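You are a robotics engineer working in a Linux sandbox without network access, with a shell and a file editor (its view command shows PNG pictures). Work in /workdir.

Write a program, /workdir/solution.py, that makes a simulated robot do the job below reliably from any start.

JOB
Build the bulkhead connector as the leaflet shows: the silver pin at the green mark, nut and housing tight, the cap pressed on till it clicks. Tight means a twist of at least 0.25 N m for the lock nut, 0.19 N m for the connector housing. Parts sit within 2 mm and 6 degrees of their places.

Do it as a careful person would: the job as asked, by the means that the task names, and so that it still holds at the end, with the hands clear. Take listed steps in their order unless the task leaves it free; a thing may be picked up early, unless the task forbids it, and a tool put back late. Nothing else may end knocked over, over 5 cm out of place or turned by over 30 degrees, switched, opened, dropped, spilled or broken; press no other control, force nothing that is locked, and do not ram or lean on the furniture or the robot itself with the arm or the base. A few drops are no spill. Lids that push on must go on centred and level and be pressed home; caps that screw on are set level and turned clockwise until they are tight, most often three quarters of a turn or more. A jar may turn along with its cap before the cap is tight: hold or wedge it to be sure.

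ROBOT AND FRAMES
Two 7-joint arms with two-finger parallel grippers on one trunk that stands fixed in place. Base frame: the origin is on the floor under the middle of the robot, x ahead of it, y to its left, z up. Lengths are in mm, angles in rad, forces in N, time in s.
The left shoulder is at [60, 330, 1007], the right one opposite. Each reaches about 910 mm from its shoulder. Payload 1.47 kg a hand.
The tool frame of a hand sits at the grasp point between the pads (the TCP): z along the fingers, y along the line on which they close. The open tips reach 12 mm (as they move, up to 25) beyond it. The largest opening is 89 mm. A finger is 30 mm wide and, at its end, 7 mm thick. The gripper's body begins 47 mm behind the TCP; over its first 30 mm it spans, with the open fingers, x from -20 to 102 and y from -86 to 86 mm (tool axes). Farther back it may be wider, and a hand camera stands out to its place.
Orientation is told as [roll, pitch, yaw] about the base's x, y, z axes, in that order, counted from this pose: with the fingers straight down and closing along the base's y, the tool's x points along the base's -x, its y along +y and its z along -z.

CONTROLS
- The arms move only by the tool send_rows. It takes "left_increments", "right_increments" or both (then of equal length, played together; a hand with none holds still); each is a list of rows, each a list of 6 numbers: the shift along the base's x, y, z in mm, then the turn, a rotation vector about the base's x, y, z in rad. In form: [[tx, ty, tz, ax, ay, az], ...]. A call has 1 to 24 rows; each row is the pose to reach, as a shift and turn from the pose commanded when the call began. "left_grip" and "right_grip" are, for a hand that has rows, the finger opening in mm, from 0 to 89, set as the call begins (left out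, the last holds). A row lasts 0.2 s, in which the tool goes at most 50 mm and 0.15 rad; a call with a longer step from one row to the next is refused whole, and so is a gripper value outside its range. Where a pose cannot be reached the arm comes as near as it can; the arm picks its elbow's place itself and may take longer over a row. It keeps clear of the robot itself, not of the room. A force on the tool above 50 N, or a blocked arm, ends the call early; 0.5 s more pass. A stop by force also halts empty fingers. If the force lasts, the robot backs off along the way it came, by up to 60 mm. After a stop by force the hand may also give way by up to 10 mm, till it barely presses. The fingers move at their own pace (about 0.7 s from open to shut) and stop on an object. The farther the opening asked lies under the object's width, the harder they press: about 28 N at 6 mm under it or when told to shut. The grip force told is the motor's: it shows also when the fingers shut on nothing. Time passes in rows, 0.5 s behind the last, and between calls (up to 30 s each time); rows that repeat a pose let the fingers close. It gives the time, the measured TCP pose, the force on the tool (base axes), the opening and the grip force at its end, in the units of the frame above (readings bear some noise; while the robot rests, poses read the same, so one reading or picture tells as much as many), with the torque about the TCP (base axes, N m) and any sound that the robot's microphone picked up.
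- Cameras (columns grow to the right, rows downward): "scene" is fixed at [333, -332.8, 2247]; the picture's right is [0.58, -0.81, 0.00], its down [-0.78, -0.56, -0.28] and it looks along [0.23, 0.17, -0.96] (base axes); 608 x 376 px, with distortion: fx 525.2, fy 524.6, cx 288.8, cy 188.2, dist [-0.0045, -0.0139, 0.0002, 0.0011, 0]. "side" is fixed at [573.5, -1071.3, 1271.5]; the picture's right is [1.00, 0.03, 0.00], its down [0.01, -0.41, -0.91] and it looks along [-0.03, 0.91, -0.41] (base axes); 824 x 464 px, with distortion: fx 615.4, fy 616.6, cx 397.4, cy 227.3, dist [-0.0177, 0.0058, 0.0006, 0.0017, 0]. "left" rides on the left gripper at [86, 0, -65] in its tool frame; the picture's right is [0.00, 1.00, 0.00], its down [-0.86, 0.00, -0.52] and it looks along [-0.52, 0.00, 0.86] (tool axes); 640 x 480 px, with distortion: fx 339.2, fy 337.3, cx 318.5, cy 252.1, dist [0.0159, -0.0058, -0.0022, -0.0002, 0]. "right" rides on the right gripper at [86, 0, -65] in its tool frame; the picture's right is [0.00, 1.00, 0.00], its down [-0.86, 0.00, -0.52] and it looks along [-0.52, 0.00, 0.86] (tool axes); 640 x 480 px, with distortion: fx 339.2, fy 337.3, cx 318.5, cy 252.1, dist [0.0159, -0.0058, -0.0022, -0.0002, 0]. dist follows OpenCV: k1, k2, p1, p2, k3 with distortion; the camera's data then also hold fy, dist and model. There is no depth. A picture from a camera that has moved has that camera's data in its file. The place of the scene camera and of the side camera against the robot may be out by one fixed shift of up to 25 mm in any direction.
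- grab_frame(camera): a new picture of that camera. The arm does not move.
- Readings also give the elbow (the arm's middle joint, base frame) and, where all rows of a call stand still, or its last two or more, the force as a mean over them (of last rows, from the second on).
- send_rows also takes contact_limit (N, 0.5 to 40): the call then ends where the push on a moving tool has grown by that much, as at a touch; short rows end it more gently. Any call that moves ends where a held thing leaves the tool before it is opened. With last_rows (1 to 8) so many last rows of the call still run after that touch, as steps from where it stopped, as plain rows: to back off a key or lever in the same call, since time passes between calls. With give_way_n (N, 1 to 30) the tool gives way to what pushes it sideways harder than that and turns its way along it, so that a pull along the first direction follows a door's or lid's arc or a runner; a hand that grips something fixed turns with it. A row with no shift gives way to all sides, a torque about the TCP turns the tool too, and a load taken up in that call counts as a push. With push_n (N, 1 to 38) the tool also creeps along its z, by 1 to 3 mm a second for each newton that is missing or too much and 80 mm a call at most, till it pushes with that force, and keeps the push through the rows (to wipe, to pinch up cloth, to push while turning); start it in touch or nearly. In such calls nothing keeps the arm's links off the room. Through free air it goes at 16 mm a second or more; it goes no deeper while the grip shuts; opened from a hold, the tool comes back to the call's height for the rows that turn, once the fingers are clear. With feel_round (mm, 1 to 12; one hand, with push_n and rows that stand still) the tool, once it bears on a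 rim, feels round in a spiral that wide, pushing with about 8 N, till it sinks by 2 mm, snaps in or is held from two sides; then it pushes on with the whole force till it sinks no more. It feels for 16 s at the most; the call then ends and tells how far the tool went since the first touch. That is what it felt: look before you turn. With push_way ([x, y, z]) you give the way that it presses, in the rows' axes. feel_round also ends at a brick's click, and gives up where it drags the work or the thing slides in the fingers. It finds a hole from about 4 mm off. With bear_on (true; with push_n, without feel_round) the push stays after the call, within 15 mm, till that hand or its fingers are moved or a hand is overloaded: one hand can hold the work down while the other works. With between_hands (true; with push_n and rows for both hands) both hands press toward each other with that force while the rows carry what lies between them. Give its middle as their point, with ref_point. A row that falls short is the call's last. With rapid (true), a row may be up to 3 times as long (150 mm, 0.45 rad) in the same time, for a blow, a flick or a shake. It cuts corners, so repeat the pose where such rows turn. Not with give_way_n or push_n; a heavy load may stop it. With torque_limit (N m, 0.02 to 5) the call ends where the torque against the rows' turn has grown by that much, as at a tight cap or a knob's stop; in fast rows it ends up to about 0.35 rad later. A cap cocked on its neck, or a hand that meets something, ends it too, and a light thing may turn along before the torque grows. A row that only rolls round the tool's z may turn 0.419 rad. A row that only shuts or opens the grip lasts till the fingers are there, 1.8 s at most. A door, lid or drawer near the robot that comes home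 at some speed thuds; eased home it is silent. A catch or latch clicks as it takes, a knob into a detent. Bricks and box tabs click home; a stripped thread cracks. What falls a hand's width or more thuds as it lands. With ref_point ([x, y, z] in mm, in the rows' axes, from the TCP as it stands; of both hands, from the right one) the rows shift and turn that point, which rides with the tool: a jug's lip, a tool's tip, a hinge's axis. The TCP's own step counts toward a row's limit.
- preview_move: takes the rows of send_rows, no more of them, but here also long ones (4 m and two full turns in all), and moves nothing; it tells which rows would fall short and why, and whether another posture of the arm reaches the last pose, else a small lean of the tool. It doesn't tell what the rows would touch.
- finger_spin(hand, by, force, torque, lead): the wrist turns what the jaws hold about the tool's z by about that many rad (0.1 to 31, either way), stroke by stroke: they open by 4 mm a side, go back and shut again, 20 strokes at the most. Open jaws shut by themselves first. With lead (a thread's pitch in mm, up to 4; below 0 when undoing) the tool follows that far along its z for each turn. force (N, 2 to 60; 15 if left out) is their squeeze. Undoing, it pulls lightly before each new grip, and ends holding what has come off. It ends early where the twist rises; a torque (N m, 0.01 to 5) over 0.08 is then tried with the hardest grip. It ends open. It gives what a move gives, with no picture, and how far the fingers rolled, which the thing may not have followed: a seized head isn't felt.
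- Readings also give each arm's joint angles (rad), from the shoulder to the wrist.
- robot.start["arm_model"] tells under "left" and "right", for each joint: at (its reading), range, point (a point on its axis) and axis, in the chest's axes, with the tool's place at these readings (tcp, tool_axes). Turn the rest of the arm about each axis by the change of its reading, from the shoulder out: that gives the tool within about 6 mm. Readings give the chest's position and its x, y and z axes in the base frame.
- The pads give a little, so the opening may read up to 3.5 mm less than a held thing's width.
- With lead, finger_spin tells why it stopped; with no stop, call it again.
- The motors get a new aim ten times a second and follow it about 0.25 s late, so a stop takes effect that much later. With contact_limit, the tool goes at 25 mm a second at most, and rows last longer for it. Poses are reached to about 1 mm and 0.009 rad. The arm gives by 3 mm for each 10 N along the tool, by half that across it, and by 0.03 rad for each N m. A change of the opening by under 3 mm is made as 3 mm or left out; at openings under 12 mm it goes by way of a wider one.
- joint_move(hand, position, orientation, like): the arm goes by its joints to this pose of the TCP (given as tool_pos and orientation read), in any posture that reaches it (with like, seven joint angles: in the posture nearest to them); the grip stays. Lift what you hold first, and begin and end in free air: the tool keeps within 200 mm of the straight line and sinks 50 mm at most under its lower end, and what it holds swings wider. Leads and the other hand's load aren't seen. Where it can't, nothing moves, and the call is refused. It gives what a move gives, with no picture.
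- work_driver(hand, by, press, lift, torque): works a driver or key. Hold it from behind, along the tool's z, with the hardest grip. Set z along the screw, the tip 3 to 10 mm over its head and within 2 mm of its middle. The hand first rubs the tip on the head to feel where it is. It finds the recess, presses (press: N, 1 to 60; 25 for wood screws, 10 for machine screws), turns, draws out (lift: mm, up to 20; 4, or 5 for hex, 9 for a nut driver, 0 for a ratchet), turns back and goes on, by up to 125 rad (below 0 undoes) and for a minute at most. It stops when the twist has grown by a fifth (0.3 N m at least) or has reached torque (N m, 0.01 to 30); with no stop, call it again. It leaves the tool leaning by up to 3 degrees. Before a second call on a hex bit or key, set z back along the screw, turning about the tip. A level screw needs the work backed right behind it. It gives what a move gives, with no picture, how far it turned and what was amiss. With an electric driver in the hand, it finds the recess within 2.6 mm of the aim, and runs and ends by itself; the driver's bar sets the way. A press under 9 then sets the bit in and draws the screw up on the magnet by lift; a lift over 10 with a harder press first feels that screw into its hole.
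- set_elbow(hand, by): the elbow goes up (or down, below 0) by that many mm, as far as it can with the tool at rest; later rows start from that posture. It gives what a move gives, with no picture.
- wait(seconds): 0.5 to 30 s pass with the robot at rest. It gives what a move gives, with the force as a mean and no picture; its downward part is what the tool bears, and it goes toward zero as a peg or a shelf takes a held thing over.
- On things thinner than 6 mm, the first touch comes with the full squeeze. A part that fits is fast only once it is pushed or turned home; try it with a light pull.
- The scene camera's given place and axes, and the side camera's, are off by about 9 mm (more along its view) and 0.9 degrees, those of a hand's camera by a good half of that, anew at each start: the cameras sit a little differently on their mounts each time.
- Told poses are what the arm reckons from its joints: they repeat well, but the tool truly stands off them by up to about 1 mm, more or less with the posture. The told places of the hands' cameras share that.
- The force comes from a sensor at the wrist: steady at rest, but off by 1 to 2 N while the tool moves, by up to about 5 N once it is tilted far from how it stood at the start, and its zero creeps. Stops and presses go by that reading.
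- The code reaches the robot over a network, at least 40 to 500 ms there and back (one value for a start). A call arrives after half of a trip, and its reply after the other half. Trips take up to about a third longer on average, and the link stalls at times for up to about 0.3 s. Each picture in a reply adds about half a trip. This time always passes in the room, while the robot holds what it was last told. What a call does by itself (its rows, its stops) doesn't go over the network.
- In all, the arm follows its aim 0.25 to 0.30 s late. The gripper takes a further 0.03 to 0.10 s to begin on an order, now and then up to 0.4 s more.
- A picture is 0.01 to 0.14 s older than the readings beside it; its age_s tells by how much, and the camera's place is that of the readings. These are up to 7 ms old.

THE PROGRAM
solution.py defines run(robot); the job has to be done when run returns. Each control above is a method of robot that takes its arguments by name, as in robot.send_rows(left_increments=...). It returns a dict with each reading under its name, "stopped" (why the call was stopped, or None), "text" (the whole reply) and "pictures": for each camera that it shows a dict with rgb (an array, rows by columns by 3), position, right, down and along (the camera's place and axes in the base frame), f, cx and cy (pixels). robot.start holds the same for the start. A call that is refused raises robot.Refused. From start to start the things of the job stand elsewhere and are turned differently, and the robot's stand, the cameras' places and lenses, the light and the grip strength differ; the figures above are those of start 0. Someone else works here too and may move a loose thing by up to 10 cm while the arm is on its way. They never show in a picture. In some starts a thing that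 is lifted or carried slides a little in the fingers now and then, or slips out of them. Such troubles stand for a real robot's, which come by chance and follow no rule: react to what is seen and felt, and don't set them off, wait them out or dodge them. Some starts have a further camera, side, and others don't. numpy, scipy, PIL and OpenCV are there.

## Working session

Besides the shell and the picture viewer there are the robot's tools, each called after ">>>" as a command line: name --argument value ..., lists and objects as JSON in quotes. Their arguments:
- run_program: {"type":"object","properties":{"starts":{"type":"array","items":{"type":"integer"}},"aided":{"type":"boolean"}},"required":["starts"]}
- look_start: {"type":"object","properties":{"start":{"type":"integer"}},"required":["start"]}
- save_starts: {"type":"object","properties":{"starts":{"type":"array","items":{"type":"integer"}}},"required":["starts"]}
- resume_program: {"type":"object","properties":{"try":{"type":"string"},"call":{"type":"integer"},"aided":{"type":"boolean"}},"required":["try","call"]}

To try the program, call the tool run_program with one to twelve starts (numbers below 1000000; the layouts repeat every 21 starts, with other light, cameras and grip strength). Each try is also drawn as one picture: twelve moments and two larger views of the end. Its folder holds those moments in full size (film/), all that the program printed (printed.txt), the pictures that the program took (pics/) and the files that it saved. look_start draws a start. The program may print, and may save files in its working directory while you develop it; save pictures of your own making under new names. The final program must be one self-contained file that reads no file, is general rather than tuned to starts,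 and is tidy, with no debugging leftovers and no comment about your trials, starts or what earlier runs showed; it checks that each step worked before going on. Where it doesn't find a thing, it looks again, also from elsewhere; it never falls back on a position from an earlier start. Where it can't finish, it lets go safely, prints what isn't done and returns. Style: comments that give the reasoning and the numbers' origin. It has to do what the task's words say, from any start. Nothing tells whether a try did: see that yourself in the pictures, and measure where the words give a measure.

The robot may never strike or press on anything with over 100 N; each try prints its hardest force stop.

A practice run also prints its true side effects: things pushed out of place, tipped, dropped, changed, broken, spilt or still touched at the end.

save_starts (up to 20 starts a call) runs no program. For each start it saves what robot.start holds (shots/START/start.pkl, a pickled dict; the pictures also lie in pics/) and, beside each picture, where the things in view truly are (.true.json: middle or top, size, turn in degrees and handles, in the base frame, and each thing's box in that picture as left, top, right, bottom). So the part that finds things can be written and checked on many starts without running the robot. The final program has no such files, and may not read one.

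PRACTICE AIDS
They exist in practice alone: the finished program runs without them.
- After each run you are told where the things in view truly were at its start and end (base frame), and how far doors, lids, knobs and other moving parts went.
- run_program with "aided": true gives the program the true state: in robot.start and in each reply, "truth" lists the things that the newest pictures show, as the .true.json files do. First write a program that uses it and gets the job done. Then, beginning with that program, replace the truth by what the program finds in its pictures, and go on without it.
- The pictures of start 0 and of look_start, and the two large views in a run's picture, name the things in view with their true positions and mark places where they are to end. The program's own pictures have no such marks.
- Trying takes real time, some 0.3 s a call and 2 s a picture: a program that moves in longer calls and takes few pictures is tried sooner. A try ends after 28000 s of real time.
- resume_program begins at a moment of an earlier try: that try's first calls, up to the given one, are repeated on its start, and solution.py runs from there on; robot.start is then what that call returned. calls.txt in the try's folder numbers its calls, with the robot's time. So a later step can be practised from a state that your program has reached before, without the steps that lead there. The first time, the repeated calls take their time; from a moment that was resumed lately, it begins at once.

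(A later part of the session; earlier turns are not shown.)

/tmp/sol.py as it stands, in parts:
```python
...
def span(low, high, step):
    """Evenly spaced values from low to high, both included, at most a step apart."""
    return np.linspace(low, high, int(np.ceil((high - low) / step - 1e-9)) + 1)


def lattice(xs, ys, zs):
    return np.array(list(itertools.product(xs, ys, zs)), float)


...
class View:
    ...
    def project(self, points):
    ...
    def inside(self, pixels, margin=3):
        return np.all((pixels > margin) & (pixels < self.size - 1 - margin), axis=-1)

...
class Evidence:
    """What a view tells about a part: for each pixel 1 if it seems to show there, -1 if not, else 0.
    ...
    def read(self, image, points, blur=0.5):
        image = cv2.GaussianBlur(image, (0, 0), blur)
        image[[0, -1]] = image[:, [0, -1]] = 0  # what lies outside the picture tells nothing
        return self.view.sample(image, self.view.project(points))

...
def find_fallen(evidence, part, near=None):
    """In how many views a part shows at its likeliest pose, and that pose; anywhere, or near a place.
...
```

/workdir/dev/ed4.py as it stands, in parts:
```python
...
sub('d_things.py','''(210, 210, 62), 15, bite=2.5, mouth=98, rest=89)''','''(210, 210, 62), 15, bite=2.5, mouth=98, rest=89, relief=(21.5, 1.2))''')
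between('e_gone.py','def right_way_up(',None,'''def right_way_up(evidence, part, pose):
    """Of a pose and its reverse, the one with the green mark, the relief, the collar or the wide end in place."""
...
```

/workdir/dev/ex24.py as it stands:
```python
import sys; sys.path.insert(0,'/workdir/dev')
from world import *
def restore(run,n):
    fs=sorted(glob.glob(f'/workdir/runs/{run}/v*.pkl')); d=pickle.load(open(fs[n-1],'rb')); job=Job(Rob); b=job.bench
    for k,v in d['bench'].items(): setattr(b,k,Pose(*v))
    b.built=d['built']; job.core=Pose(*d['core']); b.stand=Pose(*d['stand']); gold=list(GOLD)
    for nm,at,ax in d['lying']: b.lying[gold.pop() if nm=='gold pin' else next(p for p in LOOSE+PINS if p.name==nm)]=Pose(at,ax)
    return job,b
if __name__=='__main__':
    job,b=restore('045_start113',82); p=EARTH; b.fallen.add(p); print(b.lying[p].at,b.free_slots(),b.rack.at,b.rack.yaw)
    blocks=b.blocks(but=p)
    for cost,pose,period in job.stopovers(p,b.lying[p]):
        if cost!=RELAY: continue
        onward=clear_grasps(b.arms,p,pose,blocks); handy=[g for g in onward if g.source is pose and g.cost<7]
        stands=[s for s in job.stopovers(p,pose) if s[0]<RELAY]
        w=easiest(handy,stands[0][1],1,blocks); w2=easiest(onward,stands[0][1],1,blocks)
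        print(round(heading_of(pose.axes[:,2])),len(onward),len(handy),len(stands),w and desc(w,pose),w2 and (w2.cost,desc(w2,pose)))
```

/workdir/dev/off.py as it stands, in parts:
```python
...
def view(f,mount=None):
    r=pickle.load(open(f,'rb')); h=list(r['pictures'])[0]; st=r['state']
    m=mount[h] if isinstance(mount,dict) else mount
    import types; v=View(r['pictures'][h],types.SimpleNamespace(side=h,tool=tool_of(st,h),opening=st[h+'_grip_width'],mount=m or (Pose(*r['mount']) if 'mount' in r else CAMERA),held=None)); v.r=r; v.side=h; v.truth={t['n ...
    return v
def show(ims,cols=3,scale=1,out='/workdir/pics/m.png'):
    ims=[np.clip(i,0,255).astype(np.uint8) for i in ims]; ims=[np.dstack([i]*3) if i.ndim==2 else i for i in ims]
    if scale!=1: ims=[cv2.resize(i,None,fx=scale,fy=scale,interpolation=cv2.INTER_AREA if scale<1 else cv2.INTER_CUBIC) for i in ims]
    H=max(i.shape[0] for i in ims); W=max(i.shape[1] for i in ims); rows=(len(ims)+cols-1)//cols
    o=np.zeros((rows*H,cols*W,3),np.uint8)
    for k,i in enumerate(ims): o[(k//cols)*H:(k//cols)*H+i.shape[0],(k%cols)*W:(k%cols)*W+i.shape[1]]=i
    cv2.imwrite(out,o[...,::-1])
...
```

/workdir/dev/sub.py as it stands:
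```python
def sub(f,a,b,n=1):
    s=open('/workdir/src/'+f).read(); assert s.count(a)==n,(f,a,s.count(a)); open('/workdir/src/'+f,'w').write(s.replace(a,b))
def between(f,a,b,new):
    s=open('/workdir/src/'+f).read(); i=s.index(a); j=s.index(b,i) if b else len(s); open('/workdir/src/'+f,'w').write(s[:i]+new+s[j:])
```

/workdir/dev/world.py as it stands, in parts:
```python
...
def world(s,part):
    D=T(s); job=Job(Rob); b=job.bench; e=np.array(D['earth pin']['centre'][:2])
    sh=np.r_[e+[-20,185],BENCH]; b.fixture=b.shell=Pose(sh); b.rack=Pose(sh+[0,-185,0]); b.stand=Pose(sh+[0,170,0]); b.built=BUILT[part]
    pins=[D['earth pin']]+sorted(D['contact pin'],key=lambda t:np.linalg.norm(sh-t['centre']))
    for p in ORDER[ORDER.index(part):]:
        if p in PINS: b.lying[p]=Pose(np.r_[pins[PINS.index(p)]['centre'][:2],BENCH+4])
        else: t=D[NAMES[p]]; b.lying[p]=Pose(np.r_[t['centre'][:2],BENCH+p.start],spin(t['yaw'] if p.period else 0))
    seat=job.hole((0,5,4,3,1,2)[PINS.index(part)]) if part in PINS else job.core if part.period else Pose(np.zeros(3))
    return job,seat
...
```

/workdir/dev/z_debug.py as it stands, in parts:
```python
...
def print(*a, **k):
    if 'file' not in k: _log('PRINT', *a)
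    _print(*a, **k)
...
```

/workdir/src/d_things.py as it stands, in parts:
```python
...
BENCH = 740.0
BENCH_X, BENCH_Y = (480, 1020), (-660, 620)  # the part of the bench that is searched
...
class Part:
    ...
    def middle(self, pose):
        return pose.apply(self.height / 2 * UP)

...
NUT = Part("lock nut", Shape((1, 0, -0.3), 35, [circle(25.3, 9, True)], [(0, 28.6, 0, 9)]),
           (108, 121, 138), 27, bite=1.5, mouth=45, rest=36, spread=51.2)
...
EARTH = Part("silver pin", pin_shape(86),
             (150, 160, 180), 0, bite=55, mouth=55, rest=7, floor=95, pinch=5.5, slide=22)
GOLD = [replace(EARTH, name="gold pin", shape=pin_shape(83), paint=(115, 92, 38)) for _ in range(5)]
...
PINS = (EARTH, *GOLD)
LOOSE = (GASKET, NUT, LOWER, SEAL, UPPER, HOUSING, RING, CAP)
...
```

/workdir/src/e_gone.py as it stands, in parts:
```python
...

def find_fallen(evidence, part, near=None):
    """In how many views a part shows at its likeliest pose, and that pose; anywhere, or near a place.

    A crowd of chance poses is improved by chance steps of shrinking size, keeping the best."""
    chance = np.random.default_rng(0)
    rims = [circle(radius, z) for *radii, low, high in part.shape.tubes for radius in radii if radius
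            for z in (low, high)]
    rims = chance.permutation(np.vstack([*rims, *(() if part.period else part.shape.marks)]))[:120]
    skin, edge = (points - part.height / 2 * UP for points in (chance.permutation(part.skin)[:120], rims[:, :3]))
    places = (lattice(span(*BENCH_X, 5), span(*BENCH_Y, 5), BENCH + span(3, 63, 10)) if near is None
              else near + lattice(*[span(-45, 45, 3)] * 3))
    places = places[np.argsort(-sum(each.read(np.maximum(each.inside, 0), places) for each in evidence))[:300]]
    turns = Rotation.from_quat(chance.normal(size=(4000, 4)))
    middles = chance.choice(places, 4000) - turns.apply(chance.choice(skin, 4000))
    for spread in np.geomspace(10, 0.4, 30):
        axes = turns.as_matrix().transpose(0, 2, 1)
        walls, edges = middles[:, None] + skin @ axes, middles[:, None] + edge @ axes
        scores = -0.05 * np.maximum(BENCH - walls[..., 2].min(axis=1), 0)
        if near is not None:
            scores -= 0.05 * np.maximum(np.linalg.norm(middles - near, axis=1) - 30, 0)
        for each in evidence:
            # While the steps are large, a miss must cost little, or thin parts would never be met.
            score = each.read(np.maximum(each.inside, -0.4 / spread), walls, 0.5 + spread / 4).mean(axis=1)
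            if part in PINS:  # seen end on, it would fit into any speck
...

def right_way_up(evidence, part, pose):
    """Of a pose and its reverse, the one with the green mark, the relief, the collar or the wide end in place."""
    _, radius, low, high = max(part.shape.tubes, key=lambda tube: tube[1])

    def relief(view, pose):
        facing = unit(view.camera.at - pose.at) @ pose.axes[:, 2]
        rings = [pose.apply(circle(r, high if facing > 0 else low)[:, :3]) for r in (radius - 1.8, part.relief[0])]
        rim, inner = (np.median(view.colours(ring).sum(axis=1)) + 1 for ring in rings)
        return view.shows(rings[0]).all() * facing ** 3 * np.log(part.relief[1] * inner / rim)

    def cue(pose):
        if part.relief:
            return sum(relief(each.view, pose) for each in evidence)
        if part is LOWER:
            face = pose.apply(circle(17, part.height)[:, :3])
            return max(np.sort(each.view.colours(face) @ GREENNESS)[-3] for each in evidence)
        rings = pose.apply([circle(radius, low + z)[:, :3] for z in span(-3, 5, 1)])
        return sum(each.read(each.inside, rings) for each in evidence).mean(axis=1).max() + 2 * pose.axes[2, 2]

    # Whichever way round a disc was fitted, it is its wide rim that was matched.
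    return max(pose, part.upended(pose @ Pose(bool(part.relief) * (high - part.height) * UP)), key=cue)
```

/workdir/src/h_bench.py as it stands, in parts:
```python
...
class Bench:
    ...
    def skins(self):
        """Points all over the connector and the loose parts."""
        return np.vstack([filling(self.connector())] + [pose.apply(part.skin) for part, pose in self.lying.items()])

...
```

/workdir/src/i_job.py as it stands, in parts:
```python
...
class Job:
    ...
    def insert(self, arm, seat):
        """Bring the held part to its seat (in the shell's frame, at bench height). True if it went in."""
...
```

```bash
cd /workdir && sed -n '/STEP nut/,$p' runs/058_start202/log.txt | grep -vE "anchor" | cut -c1-190 | tail -62
```

```text
STEP nut call 80 cpu 14
 take lock nut left h-55 lean 19 -> h-32 lean 19 gap 7 [581.  222.7 740. ] yaw 0.0 tilt 0.0 to [664.7 -49.8 776. ] cost 0.4 spare 246 87
  look v019_nut_take call 84
  resight [580.4 222.2 740. ] yaw -0.0 tilt 0.0 [0.74] err [ 0.4 -0.8  0.5] dyaw 0.0 truetilt 180
    l lower t714 n5 [580.3 222.3 765.9] e [ 0.1 -0.2 -0.6] h-55 F [ 0.8 -0.2 -0.3] Mz -0.01 w 70.8 0.0 
    l grip t715 n1 [580.1 222.4 766.1] e [-0.2  0.1  0.2] h-55 F [ 0.9 -0.2 -0.5] Mz -0.02 w 57.6 16.9 
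  look v020_nut_insert call 90
  inhand lock nut moved [0. 0. 0.] [0. 0. 0.] [0.51, 0.53] | before err [ 0.7 -0.2 -0.3] dyaw 0.0 truetilt 180 | after err [ 0.7 -0.2 -0.3] dyaw 0.0 truetilt 180
    l lower t727 n15 [664.  -49.3 802.2] e [-0.1  0.3  1.6] h-31 F [ 1.6 -0.8  0.8] Mz 0.02 w 57.6 16.4 
    l grip t728 n1 [663.5 -49.8 801.2] e [-0.5 -0.5 -1. ] h-31 F [ 0.9 -0.8 -0.3] Mz 0.02 w 67.2 0.0 
  look v021_nut_look_at call 98
  inspect lock nut want 36 [ 0.3  0.4 30.4] yaw -0.0 tilt 3.6 [0.52] err [0.  1.4 2.9] dyaw 0.0 truetilt 180
    r lower t745 n13 [664.2 -49.7 805.5] e [-0.5 -0.4  0.1] h25 F [ 0.5 -0.2  0.2] Mz 0.0 w 50.8 0.1 
    r press t748 n8 [665.3 -49.2 800. ] e [ 1.1  0.5 -5.5] h25 F [-0.6 -0.5  4.5] Mz -0.01 w 51.2 1.0 
    r glide t750 n6 [664.6 -49.5 820. ] e [-0.7 -0.3 -3.5] h25 F [ 0.1 -0.3  0. ] Mz 0.0 w 59.2 0.2 
  press lock nut (5,) above -7.4
 take lock nut left h0 lean -38 -> h99 lean 49 gap 7 [664.7 -49.3 777. ] yaw 0.2 tilt 180.0 to [615.5 225.  769. ] cost 6.0 spare -1 52
    l lower t774 n6 [661.3 -52.8 795.2] e [ 0.1 -0.5 -0.3] h-140 F [ 1.  -0.7  0.2] Mz 0.12 w 71.2 0.0 
    l grip t776 n1 [661.4 -52.6 796.5] e [0.1 0.2 1.3] h-140 F [ 1.2 -1.9  2.5] Mz 0.1 w 57.6 19.6 
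  set_down [615.5 225.  769. ] yaw 99.0 tilt 93.0
    l lower t803 n18 [619.2 206.3 775.4] e [0.7 0.3 6.7] h100 F [ 0.7 -0.5  0.8] Mz 0.06 w 57.2 16.4 ['stopped in row 17 (left hand): F']
    l grip t804 n1 [619.1 206.3 775.4] e [-0.1  0.   0. ] h100 F [ 0.5 -0.8  0.1] Mz 0.06 w 67.2 0.1 
  look v022_nut_look_at call 122
  look v023_nut_seek_fallen call 124
  look v024_nut_seek_fallen call 126
  look v025_nut_seek_fallen call 129
  look v026_nut_seek_fallen call 131
  find_fallen -0.48 4 [666.3 154.4 777. ] tilt 61
  look v027_nut_look_at call 134
  look v028_nut_look_at call 136
  look v029_nut_look_at call 139
  look v030_nut_look_at call 141
  look v031_nut_look_at call 143
  look v032_nut_look_at call 145
  look v033_nut_look_at call 147
  look v034_nut_look_at call 149
  look v035_nut_look_at call 152
  look v036_nut_look_at call 154
  look v037_nut_look_at call 156
  look v038_nut_look_at call 158
  SEEK lock nut trust True False fallen False None   cpu 7
PRINT Stopped: the lock nut is lost. Not done: lock nut, lower insert, pins, seal disc, upper insert, housing, coding ring, cap.
END call 160 cpu 26
```

```bash
cd /workdir && python - <<'E'
import sys; sys.path.insert(0,'dev')
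from off import *
fs=sorted(glob.glob('runs/058_start202/v*.pkl')); ims=[]
for k in (0,1):
    v,b=view(fs[22+k]),view(fs[k]); b.arm.mount=v.arm.mount
    e=Evidence(v,NUT,np.array([[0,0,0.]]),b); c=v.project(np.array([617,231,769.])).astype(int); s=(slice(c[1]-70,c[1]+70),slice(c[0]-70,c[0]+70))
    ims+= [b.rgb[s],v.rgb[s], 127+127*e.inside[s], 255*np.linalg.norm(e.grain,axis=-1)[s]]
show(ims,4,2)
E
```

```text
(no output)
```

View /workdir/pics/m.png

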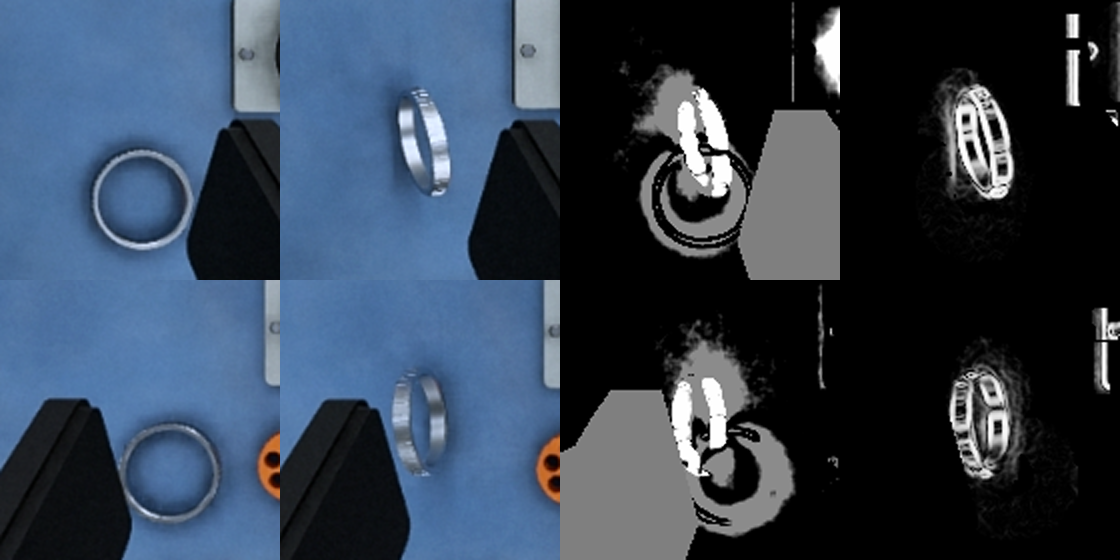

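```bash
cd /workdir && cat > dev/ex41.py <<'E'
import sys; sys.path.insert(0,'/workdir/dev')
from ex24 import *
def evid(run,k0,part):
    fs=sorted(glob.glob(f'/workdir/runs/{run}/v*.pkl'))
    n=next(i for i,f in enumerate(fs) if 'survey' not in f)
    _,b0=restore(run,n+1); job,b=restore(run,k0+1)
    doubt=np.vstack([b0.skins(),b.skins()]); ev=[]
    for k in range(4):
        v,o=view(fs[k0+k]),view(fs[k]); o.arm.mount=v.arm.mount; ev.append(Evidence(v,part,doubt,o))
    return ev
if __name__=='__main__':
    ev=evid('058_start202',22,NUT)
    places=lattice(span(*BENCH_X, 5), span(*BENCH_Y, 5), BENCH + span(3, 63, 10))
    sc=sum(each.read(np.maximum(each.inside, 0), places) for each in ev); top=np.argsort(-sc)[:300]
    print(sc[top][[0,50,150,299]], (np.linalg.norm(places[top]-[617,231,769],axis=1)<36).sum())
    s,p=find_fallen(ev,NUT); print(s,NUT.middle(p),p.tilt)
    s,p=find_fallen(ev,NUT,near=np.array([617,231,769.])); print(s,NUT.middle(p),p.tilt)
    show([127+127*e.inside for e in ev[:2]],2)
E
python dev/ex41.py
```

```text
[2.93 1.84 1.1  1.  ] 155
-0.47503831741831676 [666.33 154.45 777.05] 60.966268705480005
1.6240440878345792 [618.   230.64 770.74] 90.01857166785172
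```

View /workdir/pics/m.png

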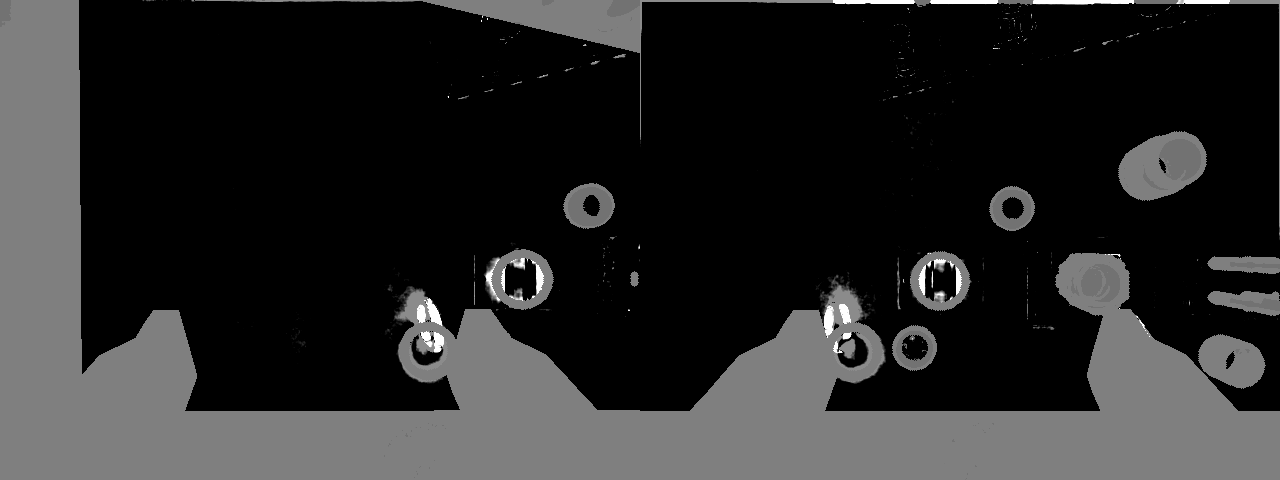

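```bash
cd /workdir && cp src/e_gone.py /tmp/e_gone_old.py && cat > dev/ed6.py <<'E'
import sys; sys.path.insert(0,'/workdir/dev')
from sub import *
sub('e_gone.py','''def find_fallen(evidence, part, near=None):
    """In how many views a part shows at its likeliest pose, and that pose; anywhere, or near a place.

    A crowd of chance poses is improved by chance steps of shrinking size, keeping the best."""
    chance = np.random.default_rng(0)
''','''def find_fallen(evidence, part, near=None):
    """In how many views a part shows at its likeliest pose, and that pose; anywhere, or near a place."""
    places = (lattice(span(*BENCH_X, 5), span(*BENCH_Y, 5), BENCH + span(3, 63, 10)) if near is None
              else near + lattice(*[span(-45, 45, 3)] * 3))
    places = places[np.argsort(-sum(each.read(np.maximum(each.inside, 0), places) for each in evidence))[:300]]
    found, chance = [], np.random.default_rng(0)
    while len(places) and len(found) < 3:  # spot by spot, or one that only seems likely would draw all poses
        spot = np.linalg.norm(places - places[0], axis=1) < (70 if near is None else np.inf)
        found.append(likeliest_pose(evidence, part, places[spot], near, chance))
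        places = places[~spot]
    return max(found, key=lambda item: item[0])


def likeliest_pose(evidence, part, places, near, chance):
    """A crowd of chance poses that touch these places is improved by steps of shrinking size, keeping the best."""
''')
sub('e_gone.py','''    places = (lattice(span(*BENCH_X, 5), span(*BENCH_Y, 5), BENCH + span(3, 63, 10)) if near is None
              else near + lattice(*[span(-45, 45, 3)] * 3))
    places = places[np.argsort(-sum(each.read(np.maximum(each.inside, 0), places) for each in evidence))[:300]]
    turns =''','''    turns =''')
E
python dev/ed6.py; cat > dev/ex42.py <<'E'
import sys; sys.path.insert(0,'/workdir/dev')
from ex41 import *
import off
src=open('/tmp/e_gone_old.py').read(); src=src[src.index('def find_fallen'):src.index('def right_way_up')].replace('def find_fallen','def old_ff'); exec(src,globals())
NM={**NAMES,EARTH:'earth pin',GOLD[0]:'contact pin'}
jobs=[]
for log in sorted(glob.glob('/workdir/runs/0[45]*/log.txt')):
    ks=[]; seen=0
    for l in open(log):
        if l.startswith('  look') and 'seek_fallen' in l: ks.append(int(l.split()[1][1:4]))
        if l.startswith('  SEEK'):
            part=next(p for p in LOOSE+PINS if l[7:].startswith(p.name))
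            if len(ks)==4 and seen<3: jobs.append((log.split('/')[-2],ks[0]-1,part)); seen+=1
            ks=[]
print(len(jobs),flush=True)
for run,k0,part in jobs[int(sys.argv[1])::2]:
    try: ev=evid(run,k0,part)
    except Exception as e: continue
    ts=[t for e in ev for t in e.view.r['truth'] if t['name']==NM[part]]
    def err(p): return min([np.linalg.norm(part.middle(p)-t['centre']) for t in ts],default=-1)
    t0=time.time(); a=old_ff(ev,part); t1=time.time(); b=find_fallen(ev,part)
    print(run,k0,part.name,'old %.2f %.0f new %.2f %.0f'%(a[0],err(a[1]),b[0],err(b[1])),'t %.0f %.0f'%(t1-t0,time.time()-t1),flush=True)
E
export OMP_NUM_THREADS=1 OPENBLAS_NUM_THREADS=1; (timeout 560 python dev/ex42.py 0 > /tmp/r0.txt 2>&1 &); timeout 560 python dev/ex42.py 1 > /tmp/r1.txt 2>&1; sleep 5; head -1 /tmp/r0.txt; cat /tmp/r0.txt /tmp/r1.txt | wc -l; cat /tmp/r0.txt /tmp/r1.txt | awk 'NF>5 {n=NF; o=$(n-6); w=$(n-3); if (o>8||w>8||o<0) print}'
```

```text
66
68
040_start36 1 lock nut old 3.28 346 new 3.13 345 t 2 6
042_start100 46 gold pin old -0.28 12 new -0.00 348 t 1 2
045_start119 20 silver pin old -0.01 31 new -1.21 216 t 1 2
046_start118 20 silver pin old 0.00 390 new -0.01 43 t 1 2
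049_start136 17 gasket old 1.21 31 new 1.23 31 t 2 6
050_start143 56 coding ring old -0.49 3512 new 0.15 4619 t 2 7
051_start152 58 housing old -0.16 183 new 0.22 28 t 2 6
041_start53 1 gasket old 1.17 0 new 1.88 255 t 2 6
045_start116 20 silver pin old 0.00 346 new 0.00 420 t 1 2
049_start135 46 lower insert old 1.31 3 new 0.70 29 t 2 6
050_start143 77 coding ring old -0.46 3674 new 0.42 4534 t 2 7
051_start158 28 gold pin old 0.00 432 new 0.00 295 t 1 2
058_start202 22 lock nut old -0.48 91 new 1.70 3 t 2 5
```

```bash
cd /workdir && ls src dev runs | head -150 && wc -l src/*.py && cat dev/build.sh
```

```text
dev:
build.sh
cal0.pkl
collect1.py
ed1.py
ed2.py
ed3.py
ed4.py
ed5.py
ed6.py
ex1.py
ex10.py
ex11.py
ex12.py
ex13.py
ex14.py
ex15.py
ex16.py
ex17.py
ex18.py
ex19.py
ex2.py
ex20.py
ex21.py
ex22.py
ex23.py
ex24.py
ex25.py
ex26.py
ex27.py
ex28.py
ex29.py
ex3.py
ex30.py
ex31.py
ex32.py
ex33.py
ex34.py
ex35.py
ex36.py
ex37.py
ex38.py
ex39.py
ex4.py
ex40.py
ex41.py
ex42.py
ex5.py
ex6.py
ex7.py
ex8.py
ex9.py
joints.py
lib0.py
mont.py
mount_r0.npy
moves.py
off.py
pk.py
reg1.py
resume.sh
sub.py
t1.py
t2.py
t3.py
truth.py
vis0.py
vm.py
world.py
x_drop.py
x_gasket.py
x_mid.py
x_near.py
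x_pick.py
x_pins.py
x_resume.py
x_slip.py
z_debug.py

runs:
003_start0
004_start0
005_start0
006_start0
007_start0
008_start0
009_start0
010_start0
011_start0
012_start0
013_start0
014_start0
015_start0
016_start0
017_start0
018_start0
019_start1
019_start2
019_start5
020_start1
020_start11
020_start19
020_start20
020_start3
020_start4
020_start5
021_start3
022_start3
023_start2
023_start3
024_start0
024_start1
024_start4
024_start5
024_start6
024_start7
024_start8
024_start9
025_start10
025_start11
025_start12
025_start13
025_start14
025_start6
026_start13
026_start15
026_start16
026_start17
026_start18
026_start19
026_start20
026_start6
027_start15
027_start19
027_start20
028_start19
028_start20
029_start0
029_start1
029_start12
029_start4
029_start8
030_start11
030_start15
030_start6
031_start11
032_start11
033_start11
033_start15
033_start17
  143 src/a_base.py
   82 src/b_view.py
  141 src/c_fit.py
  120 src/d_things.py
  123 src/e_find.py
  130 src/e_gone.py
  140 src/f_arm.py
  205 src/g_plan.py
  296 src/h_bench.py
  434 src/i_job.py
   22 src/j_run.py
 1836 total
#!/bin/bash
# build.sh [final|STOP_AT]
cd /workdir
cat src/[a-y]_*.py > solution.py
if [ "$1" != final ]; then
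  if [ -n "$1" ]; then sed "s/^_STOP_AT = None/_STOP_AT = '$1'/" dev/z_debug.py >> solution.py; else cat dev/z_debug.py >> solution.py; fi
fi
python -m py_compile solution.py && wc -l solution.py
```

```bash
cd /workdir && cat src/e_gone.py src/h_bench.py
```

```text
# ---------------------------------------------------------------------------------------------
# Finding a part that has fallen, however it has come to lie
# ---------------------------------------------------------------------------------------------

def hue_of(colours):
    return colours / (np.sum(colours, axis=-1, keepdims=True) + 1.0)


class Evidence:
    """What a view tells about a part: for each pixel 1 if it seems to show there, -1 if not, else 0.

    It shows where the colour suits it and, given an earlier view from the same place, has changed.
    Beyond the mat and around the doubtful points other things may have that colour or explain the change."""

    def __init__(self, view, part, doubtful, before=None):
        rgb = cv2.GaussianBlur(view.rgb, (0, 0), 0.6)
        off_part, off_mat = (np.linalg.norm(hue_of(rgb) - hue_of(np.array(paint)), axis=-1)
                             for paint in (part.paint, MAT))
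        suits = np.clip((np.minimum(2 * off_mat, 0.16) - off_part) / 0.04, -1, 1)
        if part is GASKET:  # black has no hue to speak of
            suits = np.clip((70 - rgb.max(axis=-1)) / 12, -1, 1)
        if part is UPPER:  # its walls, in the shade, are a still deeper blue
            suits = np.maximum(suits, np.clip((hue_of(rgb)[..., 2] - 0.6) / 0.04, -1, 1))
        if part is NUT:  # it mirrors the mat
            suits = np.maximum(suits, 0.1 * np.sign(0.05 - off_mat))
        shows = suits if before is None else np.minimum(suits, self._changed(view, rgb, before))
        doubt = np.ones(rgb.shape[:2], np.uint8)
        mat = cv2.findNonZero(cv2.erode((likeness(rgb, MAT) > 0.5).astype(np.uint8), np.ones((7, 7))))
        if mat is not None:
            cv2.fillConvexPoly(doubt, cv2.convexHull(mat), 0)
        doubtful = doubtful[view.inside(view.project(doubtful))]
        for pixel, depth in zip(view.project(doubtful), view.camera.inverse().apply(doubtful)[:, 2]):
            cv2.circle(doubt, tuple(pixel.astype(int)), int(5 * view.lens[0, 0] / max(depth, 50)), 1, -1)
        self.view = view
        self.inside = (np.where(doubt, np.minimum(suits, 0), shows) * view.free).astype(np.float32)
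        # Edges, as complex numbers at twice their angle so that their sign does not matter.
        down, right = np.gradient(np.log(rgb + 30), axis=(0, 1))
        grain = ((right + 1j * down) ** 2).sum(axis=-1)
        grain *= np.where(doubt, 1, cv2.dilate(shows, np.ones((7, 7))) > 0) * view.free / (np.abs(grain) + 0.1 ** 2)
        self.grain = np.dstack([grain.real, grain.imag]).astype(np.float32)

    @staticmethod
    def _changed(view, rgb, before):
        corners = view.camera.at * [1, 1, 0] + lattice([-150, 150], [-150, 150], [BENCH + 10])
        warp = cv2.getPerspectiveTransform(*(v.project(corners).astype(np.float32) for v in (before, view)))
        old = cv2.warpPerspective(cv2.GaussianBlur(before.rgb, (0, 0), 0.6), warp, tuple(view.size))
        near = np.ones((3, 3))  # the two pictures agree to a pixel
        ratio = np.maximum((rgb + 20) / (cv2.dilate(old, near) + 20), (cv2.erode(old, near) + 20) / (rgb + 20))
        return np.clip((ratio.max(axis=-1) - 1.15) / 0.07, -1, 1)

    def read(self, image, points, blur=0.5):
        image = cv2.GaussianBlur(image, (0, 0), blur)
        image[[0, -1]] = image[:, [0, -1]] = 0  # what lies outside the picture tells nothing
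        return self.view.sample(image, self.view.project(points))

    def outlined(self, points, tangents, blur=0.7):
        """From -1 to 1: how far the picture's edges run along these tangents rather than across."""
        along = unit(self.view.project(points + tangents) - self.view.project(points)) @ [1, 1j]
        return -np.real((self.read(self.grain, points, blur) @ [1, -1j]) * along ** 2).mean(axis=-1)


def find_fallen(evidence, part, near=None):
    """In how many views a part shows at its likeliest pose, and that pose; anywhere, or near a place."""
    places = (lattice(span(*BENCH_X, 5), span(*BENCH_Y, 5), BENCH + span(3, 63, 10)) if near is None
              else near + lattice(*[span(-45, 45, 3)] * 3))
    places = places[np.argsort(-sum(each.read(np.maximum(each.inside, 0), places) for each in evidence))[:300]]
    found, chance = [], np.random.default_rng(0)
    while len(places) and len(found) < 3:  # spot by spot, or one that only seems likely would draw all poses
        spot = np.linalg.norm(places - places[0], axis=1) < (70 if near is None else np.inf)
        found.append(likeliest_pose(evidence, part, places[spot], near, chance))
        places = places[~spot]
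    return max(found, key=lambda item: item[0])


def likeliest_pose(evidence, part, places, near, chance):
    """A crowd of chance poses that touch these places is improved by steps of shrinking size, keeping the best."""
    rims = [circle(radius, z) for *radii, low, high in part.shape.tubes for radius in radii if radius
            for z in (low, high)]
    rims = chance.permutation(np.vstack([*rims, *(() if part.period else part.shape.marks)]))[:120]
    skin, edge = (points - part.height / 2 * UP for points in (chance.permutation(part.skin)[:120], rims[:, :3]))
    turns = Rotation.from_quat(chance.normal(size=(4000, 4)))
    middles = chance.choice(places, 4000) - turns.apply(chance.choice(skin, 4000))
    for spread in np.geomspace(10, 0.4, 30):
        axes = turns.as_matrix().transpose(0, 2, 1)
        walls, edges = middles[:, None] + skin @ axes, middles[:, None] + edge @ axes
        scores = -0.05 * np.maximum(BENCH - walls[..., 2].min(axis=1), 0)
        if near is not None:
            scores -= 0.05 * np.maximum(np.linalg.norm(middles - near, axis=1) - 30, 0)
        for each in evidence:
            # While the steps are large, a miss must cost little, or thin parts would never be met.
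            score = each.read(np.maximum(each.inside, -0.4 / spread), walls, 0.5 + spread / 4).mean(axis=1)
            if part in PINS:  # seen end on, it would fit into any speck
                score *= np.linalg.norm(np.cross(turns.apply(UP), unit(middles - each.view.camera.at)), axis=1)
            else:
                score += (1 + spread / 3) * each.outlined(edges, rims[:, 6:] @ axes, 0.5 + spread / 2)
            scores += score
        parents = np.tile(np.argsort(-scores)[:40], 12)
        steps = spread * chance.normal(size=(len(parents), 6)) * chance.uniform(size=(len(parents), 1))
        steps[:40] = 0
        middles = middles[parents] + steps[:, :3]
        turns = Rotation.from_rotvec(steps[:, 3:] / np.hypot(part.radius, part.height / 2)) * turns[parents]
    pose = Pose(middles[0] - turns[0].apply(part.height / 2 * UP), turns[0].as_matrix())
    return sum(each.read(each.inside, pose.apply(part.skin)).mean()
               + (part not in PINS) * each.outlined(pose.apply(rims[:, :3]), rims[:, 6:] @ pose.axes.T)
               for each in evidence), pose


def right_way_up(evidence, part, pose):
    """Of a pose and its reverse, the one with the green mark, the relief, the collar or the wide end in place."""
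    _, radius, low, high = max(part.shape.tubes, key=lambda tube: tube[1])

    def relief(view, pose):
        facing = unit(view.camera.at - pose.at) @ pose.axes[:, 2]
        rings = [pose.apply(circle(r, high if facing > 0 else low)[:, :3]) for r in (radius - 1.8, part.relief[0])]
        rim, inner = (np.median(view.colours(ring).sum(axis=1)) + 1 for ring in rings)
        return view.shows(rings[0]).all() * facing ** 3 * np.log(part.relief[1] * inner / rim)

    def cue(pose):
        if part.relief:
            return sum(relief(each.view, pose) for each in evidence)
        if part is LOWER:
            face = pose.apply(circle(17, part.height)[:, :3])
            return max(np.sort(each.view.colours(face) @ GREENNESS)[-3] for each in evidence)
        rings = pose.apply([circle(radius, low + z)[:, :3] for z in span(-3, 5, 1)])
        return sum(each.read(each.inside, rings) for each in evidence).mean(axis=1).max() + 2 * pose.axes[2, 2]

    # Whichever way round a disc was fitted, it is its wide rim that was matched.
    return max(pose, part.upended(pose @ Pose(bool(part.relief) * (high - part.height) * UP)), key=cue)


# ---------------------------------------------------------------------------------------------
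# The bench: what stands where, and moving about above it
# ---------------------------------------------------------------------------------------------

# Places to look down on. The first four cover the bench; the rest show what fingers or tall
# things hid from there.
LOOKOUTS = [(700, 350), (700, 100), (700, -150), (700, -400),
            (620, -480), (800, -280), (600, -230), (820, -30), (580, 20), (800, 230), (600, 260), (680, 470)]
# Views of the plate for calibration: distance, turn, lean, and how far beside it the camera aims.
PLATE_VIEWS = [(230, 0, 25, 90), (215, 70, 22, 0), (225, 0, 4, 0), (215, -70, 22, 0), (230, 0, 25, -90)]
# Views of a fallen part from all sides: turn and lean.
ROUND_VIEWS = [(100, 0), (0, 0), (-100, 0), (0, 40)]


def on_bench(pose):
    """The pose without the tilt and the height that a fit may have given it."""
    return Pose(np.r_[pose.at[:2], BENCH], spin(pose.yaw))


class Bench:
    def __init__(self, robot):
        self.arms = [Arm(robot, side) for side in ("left", "right")]
        self.fixture = self.shell = self.rack = self.stand = None
        self.lying = {}  # part that is not yet mounted -> its pose
        self.fallen = set()  # those of them that do not stand as they should
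        self.first_views, self.first_parts = [], None  # the bench as it was found
        self.built = 45.0  # height of the connector so far

    def nearer_arm(self, place):
        return min(self.arms, key=lambda arm: np.linalg.norm(place - arm.shoulder))

    def furniture(self):
        return np.array([block(self.fixture, 44, 64, 6, BENCH + 24),
                         block(self.rack, 35, 63, 3, BENCH + 6), block(self.rack, 35, 51, 3, BENCH + RACK_TOP),
                         block(self.stand, 34, 48, 3, BENCH + 6), block(self.stand, 34, 14, 3, BENCH + 14)])

    def connector(self):
        return block(self.fixture, 0, 0, 29, BENCH + self.built)[None]

    def blocks(self, but=None, connector=True):
        """Everything in the way, but for one part and, if so wished, the connector."""
        if self.stand is None:  # nothing is known yet: stay above the tallest thing, a pin in the rack
            return block(Pose(np.zeros(3)), 2000, 2000, 0, BENCH + 90)[None]
        return np.vstack([self.furniture(), *[self.connector()] * connector,
                          *(block_of(part, pose) for part, pose in self.lying.items() if part is not but)])

    def skins(self):
        """Points all over the connector and the loose parts."""
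        return np.vstack([filling(self.connector())] + [pose.apply(part.skin) for part, pose in self.lying.items()])

    def free_spots(self, part, near):
        """Places on the mat with room for a part, the handiest first."""
        blocks, inward = self.blocks(but=part), -level(self.nearer_arm(near).outward(near))
        spots = list(lattice(span(580, 740, 20), span(-400, 400, 25), [BENCH]))
        spots.sort(key=lambda spot: np.linalg.norm(spot - near) + spot[0])
        # At the very end of its reach the hand leans so much that it can only bring a part a little nearer.
        nearer = [np.r_[near[:2], BENCH] + step * inward for step in (60, 45, 30) if near[0] > 820]
        room = max(part.radius, part.height / 2) + 22
        return [spot for spot in nearer + spots if clearance(spot[None], blocks) > room][:25]

    def free_slots(self):
        return [slot for slot in self.rack.apply(SLOTS)
                if all(np.linalg.norm(slot - pose.at) > 6 for pose in self.lying.values())]

    def safe_height(self, arm, tool, opening=0):
        """The lowest height of the TCP at which the hand and what it holds clear everything here."""
        cloud = tool.apply(hand_points(round(max(arm.opening, opening))))
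        if arm.held:
            part, held = arm.held
            cloud = np.vstack([cloud, (tool @ held).apply(part.cloud) - part.slide * UP])
        return tool.at[2] + lift_needed(cloud, self.blocks(), 12)

    def travel(self, arm, goal, opening=None):
        """Straight up, across no higher than need be, and straight down to the goal."""
        for other in self.arms:
            if other is not arm and other.tool.distance_to(other.parking) > 20:
                self.park(other)
        for again in range(3):
            way = 1 + arm.tool.distance_to(goal) + 2 * abs(goal.yaw - arm.tool.yaw)
            height = max(self.safe_height(arm, arm.tool.toward(goal, share), opening or 0)
                         for share in span(0, 1, 15 / way))
            risen = arm.tool.at[2] > height - 1 or arm.rise(height - arm.tool.at[2])
            stops = [goal.shifted((height - goal.at[2]) * UP)] if goal.at[2] < height - 1 else []
            arrived = risen and arm.glide(*stops, goal, opening=opening)
            self.check_hold(arm)
            if arrived and (again or not arm.flipped):
                return
            self.park(arm)  # and start afresh from there
            arm.unwind()
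        raise Stuck(f"the {arm.side} arm does not get to {np.round(goal.at)}")

    def park(self, arm):
        height = max(self.safe_height(arm, arm.tool.toward(arm.parking, share)) for share in span(0, 1, 0.04))
        if height > arm.tool.at[2]:
            arm.rise(height - arm.tool.at[2])
        if not arm.glide(arm.parking) or arm.flipped:
            arm.unwind()

    def check_hold(self, arm):
        if arm.held and not arm.gripping:
            part, arm.held = arm.held[0], None
            raise Missed(f"the {part.name} slipped out of the fingers")

    def look_at(self, place, distance, arm=None, turn=0.0, lean=31.0, opening=WIDE_OPEN):
        arm = arm or self.nearer_arm(place)
        tool = arm.outlook(place, distance, turn, lean)
        if tool is None:
            return None
        self.travel(arm, tool.shifted(max(self.safe_height(arm, tool, opening) - tool.at[2], 0) * UP), opening)
        return arm.look()

    def overviews(self, lookouts):
        """Pictures of the bench, each taken only when it is asked for."""
        for x, y in lookouts:
            place = np.array([x, y, BENCH])
            arm = self.nearer_arm(place)
            view = self.look_at(place, 400, arm, turn=-arm.outward(place))
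            if view:
                yield view

    def survey(self):
        """Calibrate both cameras, then find the fixture, the rack with its pins and all loose parts."""
        for arm in self.arms:
            arm.unwind()
        views = list(self.overviews(LOOKOUTS[:4]))
        self.fixture = self.shell = self.best_sighting(find_plate, views, "fixture")
        for arm in self.arms:
            self.calibrate(arm)
        self.rack = self.best_sighting(find_rack, views, "pin rack")
        for part in LOOSE:
            self.lying[part] = self.best_sighting(lambda view: self.find(view, part), views, part.name)
        self.read_rack()
        self.stand = Pose(self.lying[GASKET].at, self.fixture.axes)
        self.first_views, self.first_parts = views[:4], self.skins()

    def best_sighting(self, find, views, name):
        """The best-borne-out find in the pictures; with none, more are taken and added."""
        found = max(map(find, views), key=lambda item: item[0])[1]
        more = self.overviews(LOOKOUTS[len(views):])
        while found is None:
            views.append(next(more, None))
            if views[-1] is None:
                raise Stuck(f"the {name} is nowhere to be seen")
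            found = find(views[-1])[1]
        return found

    def find(self, view, part):
        def off_fixture(place):
            return np.hypot(*(place - self.fixture.at)[:2]) > 45

        support, pose = find_part(view, part, BENCH + part.start, off_fixture)
        if part is GASKET and self.stand and not (pose and pose.distance_to(self.stand) < 20):
            return find_part(view, part, BENCH, off_fixture)  # it has left its stand
        return support, pose

    def calibrate(self, arm):
        """Find how the camera really sits on the hand, from several views of the white plate."""
        traces = []
        for distance, turn, lean, aside in PLATE_VIEWS:
            place = self.fixture.at + 24 * UP + aside * level(arm.outward(self.fixture.at) + 90)
            view = self.look_at(place, distance, arm, turn, lean)
            if view:
                pose = best_pose(view, PLATE, around(self.fixture, 27, 3), width=3)
                pose, support = fit([view], PLATE, pose, (5, 5, 10, 1, 1, 2))
                traces += [Trace(view, PLATE, pose, 2)] * bool(support > 0.5)
        if len(traces) < 4:
            raise Stuck(f"the {arm.side} camera does not show the fixture clearly")

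        def plate(values):
            return nudged(self.fixture, np.r_[values[6:9], 0, 0, values[9]])

        def misses(values):
            arm.mount = nudged(CAMERA, values[:6])
            return np.concatenate([trace.misses(nudged(plate(values), error))
                                   for trace, error in zip(traces, values[10:].reshape(-1, 6))])

        # Unknown are the camera's mount, the plate's place and the arm's own small error at each view.
        slack = np.array([5, 5, 5, 0.5, 0.5, 0.5] + [15, 15, 0.3, 2] + [0.3, 0.3, 0.3, 0.1, 0.1, 0.1] * len(traces))
        self.fixture = on_bench(self.fixture)
        rough = least_squares(lambda scaled: np.r_[misses(scaled * slack), scaled], 0 * slack).x * slack
        values = adjust(misses, slack, rough)
        if np.median(np.abs(misses(values))) > 0.6:
            raise Stuck(f"the {arm.side} camera cannot be calibrated")
        self.fixture = self.shell = on_bench(plate(values))

    def anchor(self, view, arm):
        """Measure fixture and shell anew in this picture, so that the arm's own errors drop out."""
        clouds = [self.shell.apply(np.vstack([circle(28, z)[:, :3] for z in (24, self.built)]))]
        if arm.held:
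            clouds.append((view.tool @ arm.held[1]).apply(arm.held[0].cloud))
        view = view.without(*clouds)
        seat = self.fixture.inverse() @ self.shell
        fixture, support = fit([view], PLATE, self.fixture, (2, 2, 0.3, 0.01, 0.01, 0.7), reaches=(5, 2, 1.5))
        if support > 0.5:
            self.fixture = on_bench(fixture)
        # The shell has a millimetre of play in the fixture.
        shell, support = fit([view], FLANGE, self.fixture @ seat, (0.5, 0.5, 0.01, 0.01, 0.01, 0.7), reaches=(2, 1.5))
        self.shell = on_bench(shell) if support > 0.5 else self.fixture @ seat

    def read_rack(self):
        """Tell the silver pin from the gold ones."""
        for lean in (10, 22, 0):  # seen aslant, each pin shows its length
            view = self.look_at(self.rack.at + 50 * UP, 190, lean=lean)
            if view is None:
                continue
            rack = best_pose(view, RACK, around(on_bench(self.rack), 12, 2), 2)
            rack, support = fit([view], RACK, rack, (3, 3, 0.3, 0.01, 0.01, 2))
            gold = [gold_shaft(view, slot) for slot in rack.apply(SLOTS)]
            least, second = np.sort(gold)[:2]
            if support > 0.5 and least < 0.5 * second and second > 0.2:
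                self.rack, self.lying[EARTH] = on_bench(rack), Pose(rack.apply(SLOTS[np.argmin(gold)]))
                others = sorted(rack.apply(np.delete(SLOTS, np.argmin(gold), 0)),
                                key=lambda place: np.linalg.norm(place - self.fixture.at))
                self.lying.update(zip(GOLD, map(Pose, others)))
                return
        raise Stuck("the silver pin cannot be told from the gold ones")

    def resight(self, part, view):
        """Where a part is in a last picture from just above, or None if it has been moved."""
        last = self.lying[part]
        if part in PINS:  # it stands where its hole is
            rack, support = fit([view], RACK, self.rack, (2, 2, 0.3, 0.01, 0.01, 1))
            return Pose((rack @ self.rack.inverse() @ last).at, last.axes) if support > 0.4 else last
        pose = check_part(view, part, last, 8)[1]
        if pose is None or pose.distance_to(last) > 6:
            return None
        turn = wrap(pose.yaw - last.yaw, part.period or 360)
        return Pose(pose.at, spin(turn) @ last.axes) if abs(turn) < 10 else None

    def seek(self, part, last, trust=True):
        """Find a part that has been moved, put down or dropped. True if it is found.

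        Mostly it stands upright near where it was last. That is not assumed without trust, nor of
        a disc whose two faces can only be told apart from close by."""
        trust = trust and not part.relief
        known = self.lying.pop(part, None)
        self.fallen.discard(part)
        glimpse = self.seek_upright(part, [np.clip(last[:2], (600, -520), (820, 480))])
        pose = glimpse if glimpse and trust and self.stands_free(part, glimpse) else self.seek_fallen(part)
        if pose is None:
            glimpse = glimpse or self.seek_upright(part, LOOKOUTS)
            pose = glimpse and part not in PINS and self.look_round(part, glimpse) or glimpse
        if pose is None:
            return False
        # A disc that is being turned over shows little of which face is which, but it has not swapped them.
        if (known and known.tilt > ON_ITS_SIDE and part.height < part.radius
                and known.axes[:, 2] @ pose.axes[:, 2] < -0.7):
            pose = part.upended(pose)
            self.fallen.add(part)
        self.lying[part] = pose
        return True

    def stands_free(self, part, pose):
        """Whether a part can be at this pose; one that seems to be inside the furniture lies on it."""
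        return part in PINS or clearance(pose.apply(part.height / 2 * UP + 0.8 * face_points(part) * [1, 1, 0]),
                                         self.furniture()) > 0

    def seek_upright(self, part, lookouts):
        if part not in PINS:
            return next(filter(None, (self.find(view, part)[1] for view in self.overviews(lookouts))), None)
        view = self.look_at(self.rack.at + RACK_TOP * UP, 200)
        self.rack = on_bench(fit([view], RACK, self.rack, (2, 2, 0.3, 0.01, 0.01, 1))[0])
        return next((Pose(slot) for slot in self.free_slots()
                     if gold_shaft(view, slot) > 0.3 or hole_light(view, np.r_[slot[:2], BENCH + RACK_TOP]) > 35), None)

    def seek_fallen(self, part):
        """Compare the bench with the first pictures of it, then go round what is new."""
        doubtful, evidence = np.vstack([self.first_parts, self.skins()]), []
        for before in self.first_views:
            self.travel(before.arm, before.tool, WIDE_OPEN)
            evidence.append(Evidence(before.arm.look(), part, doubtful, before))
        shown, pose = find_fallen(evidence, part)
        return self.look_round(part, pose, evidence) if shown > 0.1 else None

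    def look_round(self, part, pose, evidence=()):
        """The exact pose of a part that has been glimpsed at this one, from close pictures; or None."""
        doubtful = filling(self.blocks())
        self.lying[part] = pose  # so that the hand keeps clear of it
        views = [self.look_at(part.middle(pose), 190, turn=turn, lean=lean) for turn, lean in ROUND_VIEWS]
        views = list(filter(None, views))
        del self.lying[part]
        if not views:
            return None
        evidence = [*evidence, *(Evidence(view, part, doubtful) for view in views)]
        shown, pose = find_fallen(evidence, part, near=part.middle(pose))
        if shown < (0.6 if part in PINS else 1.9):  # a pin has no outline to add to its score
            return None
        pose = right_way_up(evidence, part, pose)
        if part not in PINS and pose.tilt < 3 and abs(pose.at[2] - BENCH) < 2.5:
            upright = max((check_part(view, part, on_bench(pose), 4) for view in views), key=lambda item: item[0])[1]
            if upright:
                return upright
        self.fallen.add(part)
        return pose
```

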